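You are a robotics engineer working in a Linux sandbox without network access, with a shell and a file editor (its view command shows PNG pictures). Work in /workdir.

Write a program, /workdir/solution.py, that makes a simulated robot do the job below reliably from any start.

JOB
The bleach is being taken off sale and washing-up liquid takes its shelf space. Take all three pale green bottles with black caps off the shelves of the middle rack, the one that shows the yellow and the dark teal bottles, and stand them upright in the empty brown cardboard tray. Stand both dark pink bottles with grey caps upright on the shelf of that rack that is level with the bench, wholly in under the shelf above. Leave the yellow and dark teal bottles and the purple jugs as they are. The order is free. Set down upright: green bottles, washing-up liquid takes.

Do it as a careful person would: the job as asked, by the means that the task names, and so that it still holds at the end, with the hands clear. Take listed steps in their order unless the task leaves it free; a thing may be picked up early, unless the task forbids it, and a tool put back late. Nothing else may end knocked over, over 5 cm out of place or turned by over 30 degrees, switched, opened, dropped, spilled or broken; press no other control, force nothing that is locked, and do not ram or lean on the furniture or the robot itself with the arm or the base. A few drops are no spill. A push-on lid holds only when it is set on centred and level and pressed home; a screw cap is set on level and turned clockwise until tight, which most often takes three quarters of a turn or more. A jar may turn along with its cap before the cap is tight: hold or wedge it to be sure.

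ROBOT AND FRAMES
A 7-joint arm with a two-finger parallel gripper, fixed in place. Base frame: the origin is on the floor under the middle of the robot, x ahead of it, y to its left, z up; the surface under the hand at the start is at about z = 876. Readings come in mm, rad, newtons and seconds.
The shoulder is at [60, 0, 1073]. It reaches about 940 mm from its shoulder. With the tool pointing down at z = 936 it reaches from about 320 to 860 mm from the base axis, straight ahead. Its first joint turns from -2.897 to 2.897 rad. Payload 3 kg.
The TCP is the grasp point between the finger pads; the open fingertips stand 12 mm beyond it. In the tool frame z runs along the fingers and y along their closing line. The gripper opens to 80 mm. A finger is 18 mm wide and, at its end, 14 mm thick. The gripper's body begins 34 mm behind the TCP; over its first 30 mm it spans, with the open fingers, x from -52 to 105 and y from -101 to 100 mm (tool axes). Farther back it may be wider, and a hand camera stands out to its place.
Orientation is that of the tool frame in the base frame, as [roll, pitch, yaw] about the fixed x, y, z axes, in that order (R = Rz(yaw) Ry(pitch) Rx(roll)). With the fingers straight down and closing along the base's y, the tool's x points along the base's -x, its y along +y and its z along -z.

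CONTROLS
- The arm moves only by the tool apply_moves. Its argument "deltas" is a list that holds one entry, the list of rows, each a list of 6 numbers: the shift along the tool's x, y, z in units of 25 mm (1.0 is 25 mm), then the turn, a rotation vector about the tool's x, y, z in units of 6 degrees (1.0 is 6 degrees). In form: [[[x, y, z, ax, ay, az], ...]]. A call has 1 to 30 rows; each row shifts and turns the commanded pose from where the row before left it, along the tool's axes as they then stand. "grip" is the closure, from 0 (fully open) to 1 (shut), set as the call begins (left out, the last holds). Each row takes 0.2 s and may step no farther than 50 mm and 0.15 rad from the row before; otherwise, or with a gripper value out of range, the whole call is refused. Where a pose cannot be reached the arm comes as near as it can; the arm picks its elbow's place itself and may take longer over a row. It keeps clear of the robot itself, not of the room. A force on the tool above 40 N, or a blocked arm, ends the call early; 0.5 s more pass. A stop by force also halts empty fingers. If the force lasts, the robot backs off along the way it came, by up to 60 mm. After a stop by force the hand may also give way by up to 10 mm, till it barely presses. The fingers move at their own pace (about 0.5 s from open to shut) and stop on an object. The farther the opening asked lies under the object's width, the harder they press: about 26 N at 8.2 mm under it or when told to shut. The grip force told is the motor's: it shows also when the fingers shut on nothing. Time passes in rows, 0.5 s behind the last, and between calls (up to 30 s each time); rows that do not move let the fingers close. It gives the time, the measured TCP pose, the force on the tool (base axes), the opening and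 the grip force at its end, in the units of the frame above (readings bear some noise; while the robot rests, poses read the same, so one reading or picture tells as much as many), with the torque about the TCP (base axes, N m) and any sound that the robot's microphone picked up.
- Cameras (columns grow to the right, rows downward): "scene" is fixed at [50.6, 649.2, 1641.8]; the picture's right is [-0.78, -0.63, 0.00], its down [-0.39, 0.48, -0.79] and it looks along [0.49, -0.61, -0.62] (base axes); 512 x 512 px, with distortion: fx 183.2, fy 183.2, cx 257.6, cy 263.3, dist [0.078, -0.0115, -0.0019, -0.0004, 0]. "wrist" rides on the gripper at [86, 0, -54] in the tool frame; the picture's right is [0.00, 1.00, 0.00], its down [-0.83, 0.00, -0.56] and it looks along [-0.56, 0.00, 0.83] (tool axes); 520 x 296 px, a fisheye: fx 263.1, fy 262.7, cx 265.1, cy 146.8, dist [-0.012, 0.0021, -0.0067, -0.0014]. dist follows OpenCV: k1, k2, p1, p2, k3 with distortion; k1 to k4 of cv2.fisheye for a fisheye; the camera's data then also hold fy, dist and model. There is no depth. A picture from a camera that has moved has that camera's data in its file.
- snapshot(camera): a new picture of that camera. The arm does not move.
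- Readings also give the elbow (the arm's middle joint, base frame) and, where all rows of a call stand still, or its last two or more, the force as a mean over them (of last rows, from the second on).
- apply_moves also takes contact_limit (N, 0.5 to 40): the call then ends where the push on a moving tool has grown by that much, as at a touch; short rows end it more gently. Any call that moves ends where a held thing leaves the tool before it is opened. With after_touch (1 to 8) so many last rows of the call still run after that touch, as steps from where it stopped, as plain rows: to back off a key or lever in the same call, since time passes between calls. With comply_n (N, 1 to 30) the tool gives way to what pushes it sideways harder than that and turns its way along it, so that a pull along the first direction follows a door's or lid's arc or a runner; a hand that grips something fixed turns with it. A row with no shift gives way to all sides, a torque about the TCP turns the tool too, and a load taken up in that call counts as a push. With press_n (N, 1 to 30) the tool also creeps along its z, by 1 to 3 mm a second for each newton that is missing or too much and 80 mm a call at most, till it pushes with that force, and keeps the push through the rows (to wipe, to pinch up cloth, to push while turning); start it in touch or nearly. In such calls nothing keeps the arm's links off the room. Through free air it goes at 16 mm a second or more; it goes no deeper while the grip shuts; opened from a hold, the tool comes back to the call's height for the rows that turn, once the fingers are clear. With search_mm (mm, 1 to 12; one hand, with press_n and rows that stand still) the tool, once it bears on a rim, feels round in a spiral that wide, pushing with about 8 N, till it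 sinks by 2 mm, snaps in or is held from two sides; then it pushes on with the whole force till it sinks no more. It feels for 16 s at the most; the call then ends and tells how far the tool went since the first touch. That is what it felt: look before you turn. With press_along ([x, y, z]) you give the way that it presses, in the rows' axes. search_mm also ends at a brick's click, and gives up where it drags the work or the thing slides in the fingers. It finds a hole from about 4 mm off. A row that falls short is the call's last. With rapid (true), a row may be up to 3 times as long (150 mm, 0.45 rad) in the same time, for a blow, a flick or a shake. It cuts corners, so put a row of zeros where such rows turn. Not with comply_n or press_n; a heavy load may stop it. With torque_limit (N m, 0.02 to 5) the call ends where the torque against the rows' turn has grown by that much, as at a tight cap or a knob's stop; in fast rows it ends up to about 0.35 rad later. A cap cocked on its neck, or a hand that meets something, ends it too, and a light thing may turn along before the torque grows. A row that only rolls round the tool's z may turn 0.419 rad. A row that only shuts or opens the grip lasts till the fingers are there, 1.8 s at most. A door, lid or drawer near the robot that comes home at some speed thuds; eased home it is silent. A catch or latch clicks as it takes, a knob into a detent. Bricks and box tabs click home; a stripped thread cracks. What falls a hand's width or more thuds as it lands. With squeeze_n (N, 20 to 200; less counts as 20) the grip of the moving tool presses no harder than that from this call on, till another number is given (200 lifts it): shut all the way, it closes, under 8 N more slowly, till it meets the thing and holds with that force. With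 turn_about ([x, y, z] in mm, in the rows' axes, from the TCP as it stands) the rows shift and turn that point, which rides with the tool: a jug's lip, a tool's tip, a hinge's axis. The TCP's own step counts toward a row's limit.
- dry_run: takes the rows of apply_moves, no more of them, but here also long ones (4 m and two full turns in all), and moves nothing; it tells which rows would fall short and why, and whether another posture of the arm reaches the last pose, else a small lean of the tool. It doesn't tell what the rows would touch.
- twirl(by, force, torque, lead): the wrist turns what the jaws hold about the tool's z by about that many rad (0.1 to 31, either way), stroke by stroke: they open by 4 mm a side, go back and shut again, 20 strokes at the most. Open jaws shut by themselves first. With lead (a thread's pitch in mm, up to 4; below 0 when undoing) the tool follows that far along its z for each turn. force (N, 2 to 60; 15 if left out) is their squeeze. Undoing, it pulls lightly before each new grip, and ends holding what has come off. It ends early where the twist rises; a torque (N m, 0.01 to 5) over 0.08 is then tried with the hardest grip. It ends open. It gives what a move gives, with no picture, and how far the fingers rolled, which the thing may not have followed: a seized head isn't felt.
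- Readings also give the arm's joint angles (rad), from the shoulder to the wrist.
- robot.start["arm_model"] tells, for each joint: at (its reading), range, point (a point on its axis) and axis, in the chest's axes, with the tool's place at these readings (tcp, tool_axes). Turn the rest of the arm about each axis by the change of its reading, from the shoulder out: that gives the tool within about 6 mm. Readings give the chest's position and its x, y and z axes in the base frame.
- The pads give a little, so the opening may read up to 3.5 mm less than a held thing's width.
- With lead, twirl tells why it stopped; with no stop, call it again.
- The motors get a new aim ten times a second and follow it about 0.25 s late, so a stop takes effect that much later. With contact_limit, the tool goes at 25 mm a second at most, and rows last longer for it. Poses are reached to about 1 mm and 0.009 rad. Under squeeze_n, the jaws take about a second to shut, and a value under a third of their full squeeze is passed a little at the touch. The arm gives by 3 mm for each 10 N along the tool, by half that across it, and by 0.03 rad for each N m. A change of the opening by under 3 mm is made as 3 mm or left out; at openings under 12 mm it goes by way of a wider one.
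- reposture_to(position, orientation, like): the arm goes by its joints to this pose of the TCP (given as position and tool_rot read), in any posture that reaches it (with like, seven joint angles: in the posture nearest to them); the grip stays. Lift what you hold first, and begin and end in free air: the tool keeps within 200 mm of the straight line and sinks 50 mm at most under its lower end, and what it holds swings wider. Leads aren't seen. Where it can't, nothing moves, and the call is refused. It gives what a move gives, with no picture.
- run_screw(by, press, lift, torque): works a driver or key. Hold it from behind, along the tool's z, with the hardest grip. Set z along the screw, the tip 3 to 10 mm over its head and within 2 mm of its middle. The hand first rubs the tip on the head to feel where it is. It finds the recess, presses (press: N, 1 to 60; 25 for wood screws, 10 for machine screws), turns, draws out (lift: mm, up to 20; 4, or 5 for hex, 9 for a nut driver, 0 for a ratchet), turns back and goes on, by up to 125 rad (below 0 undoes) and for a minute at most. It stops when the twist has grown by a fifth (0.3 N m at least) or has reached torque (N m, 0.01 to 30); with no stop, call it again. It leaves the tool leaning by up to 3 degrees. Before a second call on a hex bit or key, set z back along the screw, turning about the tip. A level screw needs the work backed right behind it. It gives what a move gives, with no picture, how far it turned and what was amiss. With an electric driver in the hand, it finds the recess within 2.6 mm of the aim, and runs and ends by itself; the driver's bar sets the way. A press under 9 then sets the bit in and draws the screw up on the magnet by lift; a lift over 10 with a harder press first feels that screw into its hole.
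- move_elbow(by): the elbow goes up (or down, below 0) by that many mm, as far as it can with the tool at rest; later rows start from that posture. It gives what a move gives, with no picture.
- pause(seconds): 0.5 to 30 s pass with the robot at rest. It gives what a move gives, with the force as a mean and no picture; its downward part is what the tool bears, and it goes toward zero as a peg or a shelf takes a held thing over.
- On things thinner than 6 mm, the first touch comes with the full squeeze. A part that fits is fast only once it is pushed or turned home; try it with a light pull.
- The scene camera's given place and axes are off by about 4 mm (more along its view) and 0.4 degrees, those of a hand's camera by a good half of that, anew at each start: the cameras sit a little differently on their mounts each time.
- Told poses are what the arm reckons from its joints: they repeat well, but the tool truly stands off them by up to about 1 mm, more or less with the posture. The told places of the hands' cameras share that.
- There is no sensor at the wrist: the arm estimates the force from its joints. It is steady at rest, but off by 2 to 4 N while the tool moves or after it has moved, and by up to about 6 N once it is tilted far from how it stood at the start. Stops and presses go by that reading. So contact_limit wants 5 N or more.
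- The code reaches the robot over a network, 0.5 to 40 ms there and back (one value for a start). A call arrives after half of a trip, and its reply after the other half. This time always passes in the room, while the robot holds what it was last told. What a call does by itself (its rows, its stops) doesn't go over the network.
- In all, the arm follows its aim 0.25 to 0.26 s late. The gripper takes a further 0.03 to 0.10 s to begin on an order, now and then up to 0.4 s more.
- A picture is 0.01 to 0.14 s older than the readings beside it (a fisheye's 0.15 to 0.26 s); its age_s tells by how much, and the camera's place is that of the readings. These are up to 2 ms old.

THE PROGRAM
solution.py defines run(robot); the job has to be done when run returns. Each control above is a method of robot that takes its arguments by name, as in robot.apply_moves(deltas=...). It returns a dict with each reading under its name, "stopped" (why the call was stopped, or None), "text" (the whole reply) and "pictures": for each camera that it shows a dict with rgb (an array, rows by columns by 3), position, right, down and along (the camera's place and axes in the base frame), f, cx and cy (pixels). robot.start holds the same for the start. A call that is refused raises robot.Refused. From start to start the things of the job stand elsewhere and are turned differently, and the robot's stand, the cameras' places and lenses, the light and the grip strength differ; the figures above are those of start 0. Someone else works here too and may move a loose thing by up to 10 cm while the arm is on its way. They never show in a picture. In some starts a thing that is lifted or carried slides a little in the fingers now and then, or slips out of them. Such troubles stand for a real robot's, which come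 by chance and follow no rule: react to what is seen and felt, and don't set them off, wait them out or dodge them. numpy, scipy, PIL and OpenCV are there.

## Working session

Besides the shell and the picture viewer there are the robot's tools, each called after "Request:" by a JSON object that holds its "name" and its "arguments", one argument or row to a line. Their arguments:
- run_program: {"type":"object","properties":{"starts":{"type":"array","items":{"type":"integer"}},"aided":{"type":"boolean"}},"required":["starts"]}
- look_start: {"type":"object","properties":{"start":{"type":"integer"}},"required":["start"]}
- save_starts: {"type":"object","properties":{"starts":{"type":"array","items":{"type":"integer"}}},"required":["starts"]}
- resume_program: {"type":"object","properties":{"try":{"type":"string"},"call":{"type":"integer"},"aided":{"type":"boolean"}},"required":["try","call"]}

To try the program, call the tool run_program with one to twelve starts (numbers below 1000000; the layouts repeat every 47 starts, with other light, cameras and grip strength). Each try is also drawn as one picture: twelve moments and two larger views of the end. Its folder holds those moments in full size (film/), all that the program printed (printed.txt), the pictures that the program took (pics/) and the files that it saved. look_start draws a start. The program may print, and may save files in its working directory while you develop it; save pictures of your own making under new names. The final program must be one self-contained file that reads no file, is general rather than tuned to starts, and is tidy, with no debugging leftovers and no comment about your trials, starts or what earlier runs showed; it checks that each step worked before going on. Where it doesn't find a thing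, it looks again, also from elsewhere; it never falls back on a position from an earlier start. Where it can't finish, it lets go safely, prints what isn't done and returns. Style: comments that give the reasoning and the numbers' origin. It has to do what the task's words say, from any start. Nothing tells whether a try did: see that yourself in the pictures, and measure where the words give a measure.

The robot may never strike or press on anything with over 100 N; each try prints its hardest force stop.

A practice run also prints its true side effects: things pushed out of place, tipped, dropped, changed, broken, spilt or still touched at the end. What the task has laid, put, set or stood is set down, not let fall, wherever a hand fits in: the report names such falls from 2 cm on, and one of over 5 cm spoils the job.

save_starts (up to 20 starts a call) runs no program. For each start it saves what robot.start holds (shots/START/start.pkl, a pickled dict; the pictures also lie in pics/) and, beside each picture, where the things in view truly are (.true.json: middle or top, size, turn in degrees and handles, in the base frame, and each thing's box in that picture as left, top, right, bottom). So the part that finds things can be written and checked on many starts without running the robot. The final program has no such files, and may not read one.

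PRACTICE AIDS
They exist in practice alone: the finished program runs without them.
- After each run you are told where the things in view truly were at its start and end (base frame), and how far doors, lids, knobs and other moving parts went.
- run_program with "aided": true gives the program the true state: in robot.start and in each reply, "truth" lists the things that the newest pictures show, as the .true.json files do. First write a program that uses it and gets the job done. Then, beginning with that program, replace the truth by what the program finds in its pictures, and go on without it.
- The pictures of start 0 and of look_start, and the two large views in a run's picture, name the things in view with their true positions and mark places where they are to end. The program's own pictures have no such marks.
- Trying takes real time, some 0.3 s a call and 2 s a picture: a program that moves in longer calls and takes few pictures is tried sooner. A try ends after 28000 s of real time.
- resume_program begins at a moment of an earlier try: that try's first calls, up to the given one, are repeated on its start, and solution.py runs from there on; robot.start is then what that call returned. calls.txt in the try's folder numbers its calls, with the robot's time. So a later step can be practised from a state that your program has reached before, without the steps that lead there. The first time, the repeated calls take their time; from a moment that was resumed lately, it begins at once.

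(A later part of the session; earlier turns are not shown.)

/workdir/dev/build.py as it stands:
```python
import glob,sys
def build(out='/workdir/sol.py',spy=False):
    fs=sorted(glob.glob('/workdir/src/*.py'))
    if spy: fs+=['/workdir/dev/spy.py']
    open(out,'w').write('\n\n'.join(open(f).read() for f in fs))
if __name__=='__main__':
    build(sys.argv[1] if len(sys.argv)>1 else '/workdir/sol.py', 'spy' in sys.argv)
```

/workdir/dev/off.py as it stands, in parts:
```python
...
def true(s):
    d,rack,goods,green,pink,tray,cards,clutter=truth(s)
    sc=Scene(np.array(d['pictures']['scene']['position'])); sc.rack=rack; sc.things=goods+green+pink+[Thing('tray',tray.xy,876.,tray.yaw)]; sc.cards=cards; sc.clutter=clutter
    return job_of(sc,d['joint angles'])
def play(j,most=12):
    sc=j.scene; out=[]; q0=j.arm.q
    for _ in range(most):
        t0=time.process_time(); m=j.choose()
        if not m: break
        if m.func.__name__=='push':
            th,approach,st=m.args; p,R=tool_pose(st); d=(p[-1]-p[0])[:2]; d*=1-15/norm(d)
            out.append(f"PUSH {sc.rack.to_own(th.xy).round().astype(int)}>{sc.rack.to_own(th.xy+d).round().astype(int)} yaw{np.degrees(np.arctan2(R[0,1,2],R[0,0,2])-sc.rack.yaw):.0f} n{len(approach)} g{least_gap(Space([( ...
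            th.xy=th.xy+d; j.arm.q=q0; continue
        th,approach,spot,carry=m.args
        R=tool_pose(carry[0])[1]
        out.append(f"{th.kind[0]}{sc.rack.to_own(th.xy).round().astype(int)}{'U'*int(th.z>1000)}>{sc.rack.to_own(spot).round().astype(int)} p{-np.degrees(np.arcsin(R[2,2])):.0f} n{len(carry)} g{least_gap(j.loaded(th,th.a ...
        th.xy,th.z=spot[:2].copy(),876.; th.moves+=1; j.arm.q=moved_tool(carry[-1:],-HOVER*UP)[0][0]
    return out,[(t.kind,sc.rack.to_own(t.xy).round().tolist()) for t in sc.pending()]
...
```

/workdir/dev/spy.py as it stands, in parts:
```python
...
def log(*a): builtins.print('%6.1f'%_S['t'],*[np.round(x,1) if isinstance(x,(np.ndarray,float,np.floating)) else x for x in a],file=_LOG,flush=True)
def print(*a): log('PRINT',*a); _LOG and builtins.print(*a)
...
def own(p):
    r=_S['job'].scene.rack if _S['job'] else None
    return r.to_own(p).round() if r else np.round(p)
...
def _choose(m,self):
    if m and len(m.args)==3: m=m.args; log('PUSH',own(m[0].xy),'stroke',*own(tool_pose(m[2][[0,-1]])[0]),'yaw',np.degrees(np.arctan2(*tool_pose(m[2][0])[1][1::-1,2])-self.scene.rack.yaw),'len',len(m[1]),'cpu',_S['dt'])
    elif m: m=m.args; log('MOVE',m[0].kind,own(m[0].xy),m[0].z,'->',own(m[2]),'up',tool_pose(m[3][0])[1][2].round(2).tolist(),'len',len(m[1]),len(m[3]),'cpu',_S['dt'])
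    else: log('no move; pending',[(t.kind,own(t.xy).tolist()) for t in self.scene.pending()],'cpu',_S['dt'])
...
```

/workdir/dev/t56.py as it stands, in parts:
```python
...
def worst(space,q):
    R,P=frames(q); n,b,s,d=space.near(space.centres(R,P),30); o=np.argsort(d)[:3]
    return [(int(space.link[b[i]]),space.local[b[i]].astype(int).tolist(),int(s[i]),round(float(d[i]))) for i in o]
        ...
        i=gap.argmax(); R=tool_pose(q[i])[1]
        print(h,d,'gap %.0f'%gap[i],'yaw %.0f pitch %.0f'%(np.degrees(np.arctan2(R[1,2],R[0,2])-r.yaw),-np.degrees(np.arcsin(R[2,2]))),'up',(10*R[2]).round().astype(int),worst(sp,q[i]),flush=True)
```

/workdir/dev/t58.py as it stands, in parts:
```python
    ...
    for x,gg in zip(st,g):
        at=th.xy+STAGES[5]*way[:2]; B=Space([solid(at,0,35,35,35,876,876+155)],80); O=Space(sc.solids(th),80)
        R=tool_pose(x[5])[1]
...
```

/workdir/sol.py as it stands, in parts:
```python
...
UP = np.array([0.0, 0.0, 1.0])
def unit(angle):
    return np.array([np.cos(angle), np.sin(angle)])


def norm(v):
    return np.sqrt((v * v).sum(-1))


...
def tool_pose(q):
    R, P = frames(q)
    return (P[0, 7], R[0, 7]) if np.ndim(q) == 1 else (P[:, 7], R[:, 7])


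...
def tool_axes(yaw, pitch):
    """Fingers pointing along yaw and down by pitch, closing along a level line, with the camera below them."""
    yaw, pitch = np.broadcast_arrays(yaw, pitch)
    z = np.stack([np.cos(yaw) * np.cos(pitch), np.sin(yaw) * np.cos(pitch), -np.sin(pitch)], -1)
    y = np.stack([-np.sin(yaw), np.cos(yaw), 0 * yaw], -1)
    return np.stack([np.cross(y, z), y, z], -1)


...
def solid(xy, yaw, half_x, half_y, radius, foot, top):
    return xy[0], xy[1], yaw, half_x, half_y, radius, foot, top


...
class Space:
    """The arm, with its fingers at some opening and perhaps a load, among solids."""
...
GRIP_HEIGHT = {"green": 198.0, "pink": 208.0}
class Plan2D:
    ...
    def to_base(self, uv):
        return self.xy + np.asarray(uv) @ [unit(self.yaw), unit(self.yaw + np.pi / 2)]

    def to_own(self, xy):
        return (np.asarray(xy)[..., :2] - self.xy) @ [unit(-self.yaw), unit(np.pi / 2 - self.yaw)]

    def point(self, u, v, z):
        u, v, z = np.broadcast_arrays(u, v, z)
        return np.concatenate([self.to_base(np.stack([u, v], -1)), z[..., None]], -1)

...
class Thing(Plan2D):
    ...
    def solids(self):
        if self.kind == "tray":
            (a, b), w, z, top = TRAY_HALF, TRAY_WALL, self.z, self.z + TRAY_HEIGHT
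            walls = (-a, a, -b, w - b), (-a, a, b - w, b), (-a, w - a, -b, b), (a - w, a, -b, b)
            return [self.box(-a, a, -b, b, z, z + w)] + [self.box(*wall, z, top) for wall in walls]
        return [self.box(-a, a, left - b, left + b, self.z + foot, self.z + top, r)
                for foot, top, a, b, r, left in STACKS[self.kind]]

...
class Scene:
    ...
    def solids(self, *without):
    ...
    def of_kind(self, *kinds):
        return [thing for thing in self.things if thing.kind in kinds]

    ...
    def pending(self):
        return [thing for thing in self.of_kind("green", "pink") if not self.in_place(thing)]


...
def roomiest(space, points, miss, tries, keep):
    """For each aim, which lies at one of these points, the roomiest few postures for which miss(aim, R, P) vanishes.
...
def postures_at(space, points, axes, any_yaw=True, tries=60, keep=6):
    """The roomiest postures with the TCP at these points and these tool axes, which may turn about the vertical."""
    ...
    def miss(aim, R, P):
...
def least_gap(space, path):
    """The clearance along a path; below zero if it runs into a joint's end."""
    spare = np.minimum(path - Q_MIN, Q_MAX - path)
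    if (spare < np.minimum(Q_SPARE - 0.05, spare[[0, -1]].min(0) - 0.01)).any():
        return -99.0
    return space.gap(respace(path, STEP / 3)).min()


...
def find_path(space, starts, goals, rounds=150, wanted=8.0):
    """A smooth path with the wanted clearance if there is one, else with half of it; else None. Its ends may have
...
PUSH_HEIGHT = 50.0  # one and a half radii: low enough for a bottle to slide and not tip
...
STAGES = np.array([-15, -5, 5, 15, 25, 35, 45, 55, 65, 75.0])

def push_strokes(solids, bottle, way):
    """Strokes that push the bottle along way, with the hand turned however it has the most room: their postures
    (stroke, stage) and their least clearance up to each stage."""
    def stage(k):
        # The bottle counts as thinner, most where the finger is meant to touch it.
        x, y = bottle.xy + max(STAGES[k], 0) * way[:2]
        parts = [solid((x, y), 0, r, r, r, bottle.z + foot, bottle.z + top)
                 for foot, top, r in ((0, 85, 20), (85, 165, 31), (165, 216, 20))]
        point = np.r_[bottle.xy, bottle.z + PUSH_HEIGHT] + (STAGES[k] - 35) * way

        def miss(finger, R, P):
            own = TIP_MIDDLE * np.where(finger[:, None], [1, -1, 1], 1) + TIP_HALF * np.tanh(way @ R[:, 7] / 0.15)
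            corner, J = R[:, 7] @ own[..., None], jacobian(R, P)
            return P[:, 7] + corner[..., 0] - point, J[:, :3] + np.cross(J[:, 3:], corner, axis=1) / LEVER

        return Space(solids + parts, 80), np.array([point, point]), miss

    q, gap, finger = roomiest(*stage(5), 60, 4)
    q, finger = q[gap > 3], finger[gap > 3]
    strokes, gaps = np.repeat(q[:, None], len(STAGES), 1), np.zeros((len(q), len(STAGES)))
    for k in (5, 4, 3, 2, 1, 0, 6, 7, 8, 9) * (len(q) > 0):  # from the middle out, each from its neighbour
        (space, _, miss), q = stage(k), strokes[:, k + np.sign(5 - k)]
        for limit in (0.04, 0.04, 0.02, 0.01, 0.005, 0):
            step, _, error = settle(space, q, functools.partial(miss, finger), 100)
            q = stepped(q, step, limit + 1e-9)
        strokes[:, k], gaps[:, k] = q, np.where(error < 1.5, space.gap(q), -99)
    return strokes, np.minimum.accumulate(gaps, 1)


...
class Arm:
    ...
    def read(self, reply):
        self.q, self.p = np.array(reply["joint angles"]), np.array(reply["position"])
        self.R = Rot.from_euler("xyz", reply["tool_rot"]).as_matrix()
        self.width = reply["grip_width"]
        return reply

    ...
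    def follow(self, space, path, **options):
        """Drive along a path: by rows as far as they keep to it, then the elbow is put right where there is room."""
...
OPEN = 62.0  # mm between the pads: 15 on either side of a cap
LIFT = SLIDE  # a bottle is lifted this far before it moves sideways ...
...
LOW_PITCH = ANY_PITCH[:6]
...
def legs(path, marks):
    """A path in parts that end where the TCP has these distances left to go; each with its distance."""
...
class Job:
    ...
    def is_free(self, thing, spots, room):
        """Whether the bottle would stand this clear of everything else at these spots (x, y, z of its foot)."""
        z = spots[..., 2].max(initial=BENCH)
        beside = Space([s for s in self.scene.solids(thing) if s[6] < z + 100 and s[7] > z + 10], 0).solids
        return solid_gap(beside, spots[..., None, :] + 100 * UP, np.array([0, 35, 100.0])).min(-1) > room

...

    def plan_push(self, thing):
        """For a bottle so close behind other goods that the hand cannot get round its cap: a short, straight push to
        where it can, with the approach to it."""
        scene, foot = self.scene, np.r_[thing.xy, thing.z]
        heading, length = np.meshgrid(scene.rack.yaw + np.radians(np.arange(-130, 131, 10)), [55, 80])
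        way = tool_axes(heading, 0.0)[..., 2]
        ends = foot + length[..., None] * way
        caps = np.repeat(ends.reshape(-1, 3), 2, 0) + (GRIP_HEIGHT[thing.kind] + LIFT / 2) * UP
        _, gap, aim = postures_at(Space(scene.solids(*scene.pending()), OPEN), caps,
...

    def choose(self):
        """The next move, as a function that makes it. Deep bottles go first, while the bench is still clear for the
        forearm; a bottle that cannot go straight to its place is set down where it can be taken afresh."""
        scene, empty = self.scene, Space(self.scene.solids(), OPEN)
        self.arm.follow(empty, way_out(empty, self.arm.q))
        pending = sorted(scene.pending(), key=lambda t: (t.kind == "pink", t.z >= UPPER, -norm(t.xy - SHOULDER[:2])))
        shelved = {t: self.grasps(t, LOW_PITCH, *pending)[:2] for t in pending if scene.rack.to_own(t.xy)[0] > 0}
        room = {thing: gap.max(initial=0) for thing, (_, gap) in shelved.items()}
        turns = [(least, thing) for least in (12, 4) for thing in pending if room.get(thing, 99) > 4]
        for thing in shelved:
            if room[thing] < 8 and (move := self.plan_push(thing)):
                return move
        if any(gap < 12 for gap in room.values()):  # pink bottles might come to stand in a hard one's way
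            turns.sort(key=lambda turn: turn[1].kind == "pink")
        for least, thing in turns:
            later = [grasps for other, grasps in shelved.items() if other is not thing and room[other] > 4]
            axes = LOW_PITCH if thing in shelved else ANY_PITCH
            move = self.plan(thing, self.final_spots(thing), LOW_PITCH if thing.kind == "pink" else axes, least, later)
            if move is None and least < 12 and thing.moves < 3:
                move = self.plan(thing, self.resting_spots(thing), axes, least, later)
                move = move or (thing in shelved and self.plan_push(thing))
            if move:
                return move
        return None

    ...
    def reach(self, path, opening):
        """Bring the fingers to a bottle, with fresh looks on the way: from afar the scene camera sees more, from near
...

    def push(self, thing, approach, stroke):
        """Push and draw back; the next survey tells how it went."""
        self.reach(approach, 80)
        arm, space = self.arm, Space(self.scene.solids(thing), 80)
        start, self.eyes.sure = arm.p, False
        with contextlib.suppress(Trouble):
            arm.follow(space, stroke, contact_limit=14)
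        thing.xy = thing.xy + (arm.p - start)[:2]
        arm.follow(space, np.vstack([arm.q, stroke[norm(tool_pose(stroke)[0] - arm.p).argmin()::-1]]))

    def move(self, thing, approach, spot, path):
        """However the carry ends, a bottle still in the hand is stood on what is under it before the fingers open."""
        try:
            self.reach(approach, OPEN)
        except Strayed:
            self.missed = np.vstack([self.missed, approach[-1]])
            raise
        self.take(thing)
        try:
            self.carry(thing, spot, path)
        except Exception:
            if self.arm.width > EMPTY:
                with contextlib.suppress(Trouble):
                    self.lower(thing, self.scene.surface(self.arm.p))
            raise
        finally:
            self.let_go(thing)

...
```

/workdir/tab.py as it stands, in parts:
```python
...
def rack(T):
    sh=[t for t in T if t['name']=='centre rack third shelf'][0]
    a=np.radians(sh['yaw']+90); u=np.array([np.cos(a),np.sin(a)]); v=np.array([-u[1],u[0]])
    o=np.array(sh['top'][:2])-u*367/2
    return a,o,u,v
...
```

```bash
cd /workdir && python3 - <<'E'
p='src/c_plan.py'; s=open(p).read()
s=s.replace("roomiest(*stage(5), 60, 4)","roomiest(*stage(4), 120, 4)")
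s=s.replace("for k in (5, 4, 3, 2, 1, 0, 6, 7, 8, 9) * (len(q) > 0):  # from the middle out, each from its neighbour","for k in (4, 3, 2, 1, 0, 5, 6, 7, 8, 9) * (len(q) > 0):  # from the middle out, each from its neighbour")
s=s.replace("np.sign(5 - k)","np.sign(4 - k)")
open(p,'w').write(s)
p='src/f_job.py'; s=open(p).read()
old=s[s.index('    def plan_push(self, thing):'):s.index('    def choose(self):')]
new='''    def open_places(self, thing):
        """Places near the bottle where the hand gets round its cap, and the room there. It is the mean over 20 mm
        all round, because a pushed bottle wanders off a little."""
        scene, (u, v) = self.scene, self.scene.rack.to_own(thing.xy)
        grid = scene.rack.point(*np.mgrid[max(u - 100, 40):u + 101:20, v - 160:v + 161:20], thing.z)
        caps = np.repeat(grid.reshape(-1, 3), 2, 0) + (GRIP_HEIGHT[thing.kind] + LIFT / 2) * UP
        _, gap, aim = postures_at(Space(scene.solids(*scene.pending()), OPEN), caps,
                                  np.tile(LOW_PITCH[[0, 2]], (len(caps) // 2, 1, 1)), tries=30)
        room = np.zeros(grid.shape[:2])
        np.maximum.at(room.ravel(), aim // 2, np.minimum(gap, 18))
        room = ndimage.uniform_filter(room, 3)
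        return grid[room > 6][:, :2], room[room > 6]

    def plan_push(self, thing, most):
        """For a bottle so close behind other goods that the hand cannot get round its cap: the first of a chain of
        pushes to where it can. Chains grow cheapest first, from so many places at most; few and roomy pushes are
        cheap."""
        solids, (places, room) = self.scene.solids(thing), self.open_places(thing)
        chains, tried = [(0, 0, thing.xy, None)] * (len(places) > 0), []
        while chains:
            _, cost, xy, first = chains.pop(0)
            if first and norm(places - xy).min() < 13:
                approach = find_path(Space(self.scene.solids(), 80), self.arm.q, first[0][0])
                if approach is not None:
                    return functools.partial(self.push, thing, approach, *first)
                chains = [chain for chain in chains if norm(chain[3][0][0] - first[0][0]) > 0]
            elif len(tried) < most and all(norm(xy - other) > 20 for other in tried):
                tried.append(xy)
                for way in tool_axes(self.scene.rack.yaw + np.radians(np.arange(-135, 136, 15)), 0.0)[..., 2]:
                    strokes, gaps = push_strokes(solids, np.r_[xy, thing.z], way)
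                    for k in range(4, len(STAGES)):
                        end, gap = np.r_[xy, thing.z] + STAGES[k] * way, gaps[:, k].max(initial=0)
                        if gap < 3 or not self.is_free(thing, end, 8):
                            break
                        so_far = cost + 60 + 6 * max(12 - gap, 0)
                        to_go = (2 * norm(places - end[:2]) + 6 * (18 - room)).min()
                        stroke = strokes[gaps[:, k].argmax(), :k + 1]
                        chains.append((so_far + to_go, so_far, end[:2], first or (stroke, way)))
                chains.sort(key=lambda chain: chain[0])
        return None

'''
s=s.replace(old,new)
s=s.replace("if room[thing] < 8 and (move := self.plan_push(thing)):","if room[thing] < 8 and (move := self.plan_push(thing, 1 if room[thing] > 4 else 12)):")
s=s.replace("move = move or (thing in shelved and self.plan_push(thing))","move = move or (thing in shelved and self.plan_push(thing, 3))")
old=s[s.index('    def push(self, thing, approach, stroke):'):s.index('    def move(self, thing')]
new='''    def push(self, thing, approach, stroke, way):
        """Push, and draw back the way that the hand came; the next survey tells how it went."""
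        self.reach(approach, 80)
        arm, space = self.arm, Space(self.scene.solids(thing), 80)
        self.eyes.sure = False
        with contextlib.suppress(Trouble):
            arm.follow(space, stroke, contact_limit=14)
        done = norm(tool_pose(stroke)[0] - arm.p).argmin()
        thing.xy = thing.xy + max(STAGES[done], 0) * way[:2]
        arm.follow(space, np.vstack([arm.q, stroke[done::-1]]))
        arm.follow(Space(self.scene.solids(), 80), next(legs(approach, (200,), True))[0])

'''
new=new.replace("next(legs(approach, (200,), True))[0]","list(legs(approach, (200, 0)))[-1][0][::-1]")
s=s.replace(old,new)
open(p,'w').write(s)
p='src/c_plan.py'; s=open(p).read()
s=s.replace('def push_strokes(solids, bottle, way):\n    """Strokes that push the bottle along way,','def push_strokes(solids, foot, way):\n    """Strokes that push a bottle from foot along way,')
old=s[s.index("        x, y = bottle.xy + max(STAGES[k], 0)"):s.index("        def miss(finger")]
new='''        at, point = foot + max(STAGES[k], 0) * way, foot + PUSH_HEIGHT * UP + (STAGES[k] - 35) * way
        parts = [solid(at, 0, r, r, r, at[2] + low, at[2] + high)
                 for low, high, r in ((0, 85, 20), (85, 165, 31), (165, 216, 20))]

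'''
s=s.replace(old,new)
open(p,'w').write(s)

p='dev/off.py'; s=open(p).read()
s=s.replace("th,approach,st=m.args; p,R=tool_pose(st); d=(p[-1]-p[0])[:2]; d*=1-15/norm(d)","th,approach,st,way=m.args; p,R=tool_pose(st); d=way[:2]*STAGES[len(st)-1]")
s=s.replace("Space([(*s[:7],s[7]-7*(s[7]==th.z)) for s in sc.solids(th)],80)","Space(sc.solids(th),80)")
open(p,'w').write(s)
p='dev/spy.py'; s=open(p).read()
s=s.replace("if m and len(m.args)==3: m=m.args; log('PUSH',own(m[0].xy),'stroke',*own(tool_pose(m[2][[0,-1]])[0]),","if m and m.func.__name__=='push': m=m.args; log('PUSH',own(m[0].xy),'to',own(m[0].xy+m[3][:2]*STAGES[len(m[2])-1]),'gap',least_gap(Space(self.scene.solids(m[0]),80),m[2]),'up',tool_pose(m[2][4])[1][2].round(2).tolist(),")
open(p,'w').write(s)
E
python3 dev/build.py sol.py; export OMP_NUM_THREADS=1; python3 dev/off.py 46 30 > /tmp/a46 2>&1 & python3 dev/off.py 17 > /tmp/a17 2>&1; wait; cat /tmp/a46; echo; cat /tmp/a17
```

```text
Still running in the background as job /tmp/bash_jobs.1000/77e39cb7385d (pid 12854).
```

```bash
sleep 60; cat /tmp/a46; echo; cat /tmp/a17
```

```text
46 PUSH [ 178 -200]>[ 178 -125] yaw40 n144 g10 23s; g[173  54]>[-218   -2] p16 n108 g14 7s; g[  33 -203]U>[-83  -9] p37 n59 g14 3s; g[ 178 -125]>[-152  -73] p16 n241 g8 27s; p[-122  351]>[  85 -300] p4 n80 g15 3s; p[-229 -477]>[85 50] p22 n85 g10 7s;  
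30 PUSH [ 190 -214]>[ 252 -197] yaw67 n178 g12 23s; g[ 238 -469]>[-266  127] p4 n247 g12 14s; g[ 252 -197]>[-359  115] p10 n128 g12 5s; g[ 173 -136]U>[-347   19] p16 n75 g14 2s; p[ -42 -472]>[85 50] p22 n71 g10 3s; p[-177  257]>[  85 -300] p4 n61 g12 3s;  
```

```bash
cd /workdir; cat /tmp/a46; echo; cat /tmp/a17; ps aux | grep off.py | head
```

```text
46 PUSH [ 178 -200]>[ 178 -125] yaw40 n144 g10 23s; g[173  54]>[-218   -2] p16 n108 g14 7s; g[  33 -203]U>[-83  -9] p37 n59 g14 3s; g[ 178 -125]>[-152  -73] p16 n241 g8 27s; p[-122  351]>[  85 -300] p4 n80 g15 3s; p[-229 -477]>[85 50] p22 n85 g10 7s;  
30 PUSH [ 190 -214]>[ 252 -197] yaw67 n178 g12 23s; g[ 238 -469]>[-266  127] p4 n247 g12 14s; g[ 252 -197]>[-359  115] p10 n128 g12 5s; g[ 173 -136]U>[-347   19] p16 n75 g14 2s; p[ -42 -472]>[85 50] p22 n71 g10 3s; p[-177  257]>[  85 -300] p4 n61 g12 3s;  

17 PUSH [ 180 -179]>[ 192 -136] yaw44 n127 g3 155s; PUSH [ 192 -136]>[ 225 -145] yaw-88 n134 g4 105s; g[ 111 -221]U>[-183   95] p4 n89 g14 171s; p[-96 322]>[85 75] p22 n69 g13 177s; p[-300 -492]>[  85 -300] p4 n63 g15 71s; LEFT [('green', [225.0, -145.0]), ('green', [182.0, 183.0])]
agent    12903  0.0  0.0   4320  2628 ?        S    18:01   0:00 grep off.py
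```

```bash
cd /workdir && export OMP_NUM_THREADS=1; cat > dev/t59.py <<'E'
from t56 import *
s=int(sys.argv[1]); j=true(s); sc=j.scene; r=sc.rack; at=eval(sys.argv[2])
th=min(sc.of_kind('green'),key=lambda t:norm(r.to_own(t.xy)-at)+(t.z>1000)*1000)
if 'map' in sys.argv:
    us=np.arange(120,281,20); vs=np.arange(-160,161,20)+round(at[1],-1)
    u,v=np.meshgrid(us,vs,indexing='ij'); P=r.point(u,v,876.).reshape(-1,3)
    caps=np.repeat(P,3,0)+(198+7.5)*UP
    _,gap,aim=postures_at(Space(sc.solids(*sc.pending()),OPEN),caps,np.tile(LOW_PITCH[[0,2,4]],(len(P),1,1)),tries=40)
    room=np.full(len(P),-99.); np.maximum.at(room,aim//3,gap)
    print('    ',*['%4d'%x for x in vs])
    for a,row in zip(us,room.reshape(u.shape)): print('%4d'%a,*['%4d'%x for x in row])
for uv in [r.to_own(th.xy)]+eval(sys.argv[3]):
    th.xy=r.to_base(uv); t0=time.process_time(); print('from',np.round(uv))
    for h in range(-150,151,15):
        way=np.r_[unit(r.yaw+np.radians(h)),0]
        st,g=push_strokes(sc.solids(th),np.r_[th.xy,876],way)
        if len(st) and g[:,4].max()>2:
            i=np.clip(g,0,12).sum(1).argmax(); R=tool_pose(st[i,5])[1]; k=min((g[i]>2).sum(),9)
            print('%4d'%h,len(st),g.max(0).round().astype(int),'yaw %.0f pitch %.0f'%(np.degrees(np.arctan2(R[1,2],R[0,2])-r.yaw),-np.degrees(np.arcsin(R[2,2]))),'up',(10*R[2]).round().astype(int),worst(Space(sc.solids(th),80),st[i,k])[:2],flush=True)
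E
python3 dev/t59.py 17 "(182,183)" "[]" map > /tmp/a1 2>&1 & python3 dev/t59.py 17 "(180,-179)" "[(187,-145),(192,-136)]" map > /tmp/a2 2>&1; wait; cat /tmp/a1 /tmp/a2
```

```text
       20   40   60   80  100  120  140  160  180  200  220  240  260  280  300  320  340
 120   35   33   40   40   40   27   15    0   -4   -4   -4   -4   -4   -4    0   -5   -3
 140   31   28   33   36   37   29   16    1   -8   -6   -4   -4   -4   -3   -7  -99  -99
 160   38   33   35   39   35   26   18   14    5  -22   -8   -5   -4   -5   -9  -22  -26
 180   33   31   36   33   30   20   17    7  -23  -23  -99  -13  -12  -10   -2   -3   -9
 200   40   27   29   31   26   20   15    6  -99  -29  -26  -12   -7   -3   -1    1   -1
 220   39   35   30   30   26   24   17    9   -1   -2   -3   -3   -2    0    3    3  -99
 240   31   34   29   31   24   18   18   11    3   -4   -1   -1    0  -99  -99  -99  -99
 260   35   31   32   28   17    6    4    4   -2  -99  -99  -99  -99  -99  -99  -99  -99
 280   26   25   23   19    8  -99  -99  -99  -99  -99  -99  -99  -99  -99  -99  -99  -99
from [182. 183.]
  45 6 [ 3  2  2  2  2  2  2  1 -2 -6] yaw 64 pitch 62 up [ 3 -4 -9] [(7, [0, 48, 3], 1, 1), (4, [0, 82, 0], 27, 3)]
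  60 7 [19 14 13 10  8  7  6  5  5  1] yaw 62 pitch 18 up [-4 -8 -3] [(7, [8, 89, -46], 1, 1), (7, [0, -48, 3], 31, 3)]
  75 8 [22 18 16 11  9  9  7  6  5  3] yaw 61 pitch 20 up [-4 -9 -3] [(7, [8, 89, -46], 1, 4), (7, [8, -89, -46], 31, 8)]
  90 8 [ 25  22  17  13   8   4   0  -5 -14 -99] yaw 59 pitch 34 up [-8 -3 -6] [(7, [0, 73, -84], 24, -4), (7, [0, -48, 3], 31, -2)]
 105 8 [ 25  19  17  15   8   5   0  -5 -12 -14] yaw 59 pitch 33 up [-8 -3 -5] [(7, [0, 73, -84], 24, -4), (7, [0, -48, 3], 31, -3)]
 120 8 [ 24  18  17  16  11   6   0  -4 -99 -99] yaw 61 pitch 25 up [ 9  3 -4] [(7, [0, 48, 3], 31, -1), (7, [0, -78, -56], 24, -1)]
 135 8 [16 13 12 12 11  6  3  3  3  3] yaw 62 pitch 24 up [ 9  3 -4] [(7, [0, 48, 3], 31, -1), (7, [0, -78, -56], 24, -1)]
     -340 -320 -300 -280 -260 -240 -220 -200 -180 -160 -140 -120 -100  -80  -60  -40  -20
 120   29   30   29   15    1  -12  -99  -99  -99  -99  -19  -15    1   11   18   34   40
 140   33   27   18   10    3   -2  -99  -99  -99  -99  -99  -13    1   11   20   36   40
 160   25   19   11    3   -3  -99  -99  -99  -99  -99  -99    1    7   16   22   33   37
 180   23   15    8    0  -13  -99  -99  -99  -99  -99  -99    9   17   17   17   27   37
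 200   22   14    9    6  -13  -99  -99  -99  -99  -99  -99    3   17   17   17   25   37
 220   13   12    9    5    2   -6  -99  -99  -99  -99  -99    4   15   17   18   19   38
 240  -99  -99  -10   -9   -7   -6   -3  -99   -1  -99    5   15   19   23   25   37   35
 260  -99  -99  -99  -99  -99  -99  -99  -99  -99  -99   13   17   26   33   37   32   39
 280  -99  -99  -99  -99  -99  -99  -99  -99  -99  -99  -99  -99  -99   24   37   39   39
from [ 180. -179.]
-150 1 [  4   2   2   2   2   2   2   2  -2 -99] yaw -68 pitch 15 up [-4  9 -3] [(7, [-40, -14, -72], 20, -2), (7, [0, -78, -56], 20, 3)]
-135 2 [ 15  13  13  13  13  13  10   5   1 -99] yaw -69 pitch 18 up [-4  9 -3] [(7, [-40, -14, -72], 20, 1), (7, [0, -73, -84], 20, 4)]
-120 3 [21 19 17 16 15 14 10  6  3 -1] yaw -70 pitch 21 up [-4  9 -4] [(7, [-40, -14, -72], 20, -1), (7, [0, -73, -84], 20, 1)]
-105 3 [21 18 15 15 14 13 10  9  6  4] yaw -71 pitch 24 up [-3  8 -4] [(7, [0, -73, -84], 20, 4), (7, [-40, -14, -72], 20, 5)]
 -90 1 [21 18 16 16 14 12 11  8  6  4] yaw -71 pitch 24 up [-4  8 -4] [(5, [0, 0, 6], 20, 4), (7, [8, -89, -46], 1, 4)]
 -75 1 [17 15 14 12 10  9  8  7  5  1] yaw -70 pitch 23 up [-4  8 -4] [(5, [0, 0, 6], 20, 1), (7, [8, -89, -46], 1, 2)]
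  60 3 [17 13 10  7  5  5  4  1 -2 -3] yaw 51 pitch 18 up [-4 -9 -3] [(7, [8, 89, -46], 1, 1), (7, [0, 73, -84], 20, 3)]
  75 4 [21 18 15 10  6  4  3  3  1 -1] yaw 51 pitch 19 up [-3 -9 -3] [(7, [8, 89, -46], 1, 1), (7, [-40, 14, -72], 20, 3)]
  90 3 [21 19 16 14  9  5  2  0 -1 -3] yaw 50 pitch 17 up [-3 -9 -3] [(7, [-40, 14, -72], 20, 0), (7, [0, 73, -84], 20, 3)]
 105 4 [17 16 15 14 11  6  2 -1 -5 -8] yaw 50 pitch 15 up [-3 -9 -3] [(7, [-40, 14, -72], 20, -1), (7, [0, 73, -84], 20, 1)]
 120 4 [  7   7   7   7   7   7   2  -2  -6 -11] yaw 50 pitch 14 up [-3 -9 -2] [(7, [-40, 14, -72], 20, 2), (7, [0, 73, -84], 20, 5)]
from [ 187 -145]
-135 7 [10  8  8  8  8  8  7  7  7  5] yaw -57 pitch 18 up [-5  8 -3] [(7, [-40, -14, -72], 20, 5), (7, [-8, -89, -46], 20, 7)]
-120 8 [23 19 16 16 15 15 15 14 11  6] yaw -59 pitch 20 up [-5  8 -3] [(7, [-40, -14, -72], 20, 6), (7, [-8, -89, -46], 20, 11)]
-105 7 [27 22 18 18 17 17 15 14 13 10] yaw -61 pitch 21 up [-4  8 -4] [(7, [-40, -14, -72], 20, 10), (7, [-8, -89, -46], 20, 14)]
 -90 8 [27 23 17 15 15 15 15 15 14 13] yaw -62 pitch 25 up [-4  8 -4] [(7, [8, -89, -46], 1, 13), (7, [0, -73, -84], 20, 15)]
 -75 8 [23 18 16 16 16 15 14 13 12 10] yaw -60 pitch 25 up [-4  8 -4] [(7, [8, -89, -46], 1, 10), (5, [0, 0, 6], 20, 13)]
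 -60 8 [21 19 17 16 14 12 12 11 10  8] yaw -59 pitch 23 up [-5  8 -4] [(7, [8, -89, -46], 1, 8), (5, [0, 0, 6], 20, 11)]
 -45 7 [15 14 10  7  6  6  6  6  6  6] yaw -65 pitch 29 up [ 6 -6 -5] [(7, [0, 73, -84], 20, 10), (5, [0, 0, 6], 20, 10)]
  90 1 [ 12  10   7   5   3   2  -2  -6 -10 -13] yaw 54 pitch 9 up [ -2 -10  -2] [(7, [-40, 14, -72], 20, 2), (7, [8, 89, -46], 1, 2)]
 105 4 [  8   8   8   7   5   2  -1  -5 -10 -14] yaw 54 pitch 8 up [ -2 -10  -1] [(6, [0, 0, 80], 20, -1), (7, [-40, 14, -72], 20, 0)]
 120 2 [  3   3   3   3   3   2  -1  -5 -99 -99] yaw 54 pitch 7 up [ -2 -10  -1] [(7, [-40, 14, -72], 20, -1), (6, [0, 0, 80], 20, -1)]
from [ 192 -136]
-135 8 [  9   7   7   7   7   7   6   5  -1 -99] yaw -55 pitch 35 up [-7  4 -6] [(7, [-8, -89, -46], 20, -1), (7, [0, -78, -56], 20, 2)]
-120 8 [22 18 15 15 15 14 14 14 14 12] yaw -52 pitch 19 up [-5  8 -3] [(7, [-40, -14, -72], 20, 12), (7, [-8, -89, -46], 20, 15)]
-105 8 [28 22 17 17 17 17 17 15 14 14] yaw -53 pitch 20 up [-5  8 -3] [(7, [-40, -14, -72], 20, 14), (7, [8, -89, -46], 1, 16)]
 -90 8 [30 23 18 18 17 17 16 16 15 13] yaw -55 pitch 23 up [-4  8 -4] [(7, [8, -89, -46], 1, 13), (5, [0, 0, 6], 20, 18)]
 -75 8 [29 23 18 17 16 16 15 14 12 10] yaw -55 pitch 25 up [-4  8 -4] [(7, [8, -89, -46], 1, 10), (5, [0, 0, 6], 20, 14)]
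 -60 8 [22 19 17 16 15 14 13 12 10  9] yaw -53 pitch 24 up [-5  8 -4] [(7, [8, -89, -46], 1, 8), (5, [0, 0, 6], 20, 12)]
 -45 8 [19 18 15 13 11 10 10 10  9  8] yaw -54 pitch 20 up [-5  8 -3] [(7, [8, -89, -46], 1, 8), (7, [0, -78, -56], 1, 12)]
 -15 8 [7 6 5 4 4 4 4 4 4 4] yaw -81 pitch 20 up [ 2  9 -3] [(7, [-8, -89, -46], 1, 17), (7, [-40, 14, -72], 20, 19)]
 105 1 [  5   5   5   3   3  -1  -5  -9 -12 -99] yaw 54 pitch 5 up [ -2 -10  -1] [(6, [0, 0, 80], 20, -1), (7, [8, 89, -46], 1, 2)]
```

```bash
cd /workdir && ls && ls src dev | head -120 && wc -l src/*.py solution.py
```

```text
__pycache__
dev
mont.py
pics
runs
shots
sol.py
solution.py
src
src_bak1
src_bak2
src_bak3
src_bak4
src_bak5
src_bak6
src_bak7
start0
tab.py
dev:
__pycache__
again.py
aided_eyes.py
build.py
cam.py
cmp.py
data.py
ev.sh
ex.py
fake.py
kin.py
kin0.py
lg.sh
log5.pkl
moved.py
off.py
plot.py
pv.py
resurvey.py
shake.py
show.py
solp.py
solution_v2.py
spy.py
t1.py
t10.py
t11.py
t12.py
t13.py
t14.py
t15.py
t16.py
t17.py
t18.py
t19.py
t2.py
t20.py
t21.py
t22.py
t23.py
t24.py
t25.py
t26.py
t27.py
t28.py
t29.py
t3.py
t30.py
t31.py
t31b.py
t32.py
t33.py
t34.py
t35.py
t36.py
t37.py
t38.py
t39.py
t4.py
t40.py
t41.py
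t41b.py
t41c.py
t42.py
t43.py
t44.py
t45.py
t46.py
t47.py
t48.py
t49.py
t5.py
t50.py
t51.py
t52.py
t53.py
t54.py
t55.py
t56.py
t57.py
t58.py
t59.py
t6.py
t7.py
t8.py
t9.py
t_g2.py
t_grasp.py
t_p2.py
t_path.py
t_roll.py
track.py
truthworld.py

src:
a_arm.py
b_world.py
c_plan.py
d1_picture.py
d2_things.py
d3_eyes.py
e_hand.py
f_job.py
   144 src/a_arm.py
   252 src/b_world.py
   283 src/c_plan.py
   206 src/d1_picture.py
   179 src/d2_things.py
   106 src/d3_eyes.py
   129 src/e_hand.py
   435 src/f_job.py
  1703 solution.py
  3437 total
```

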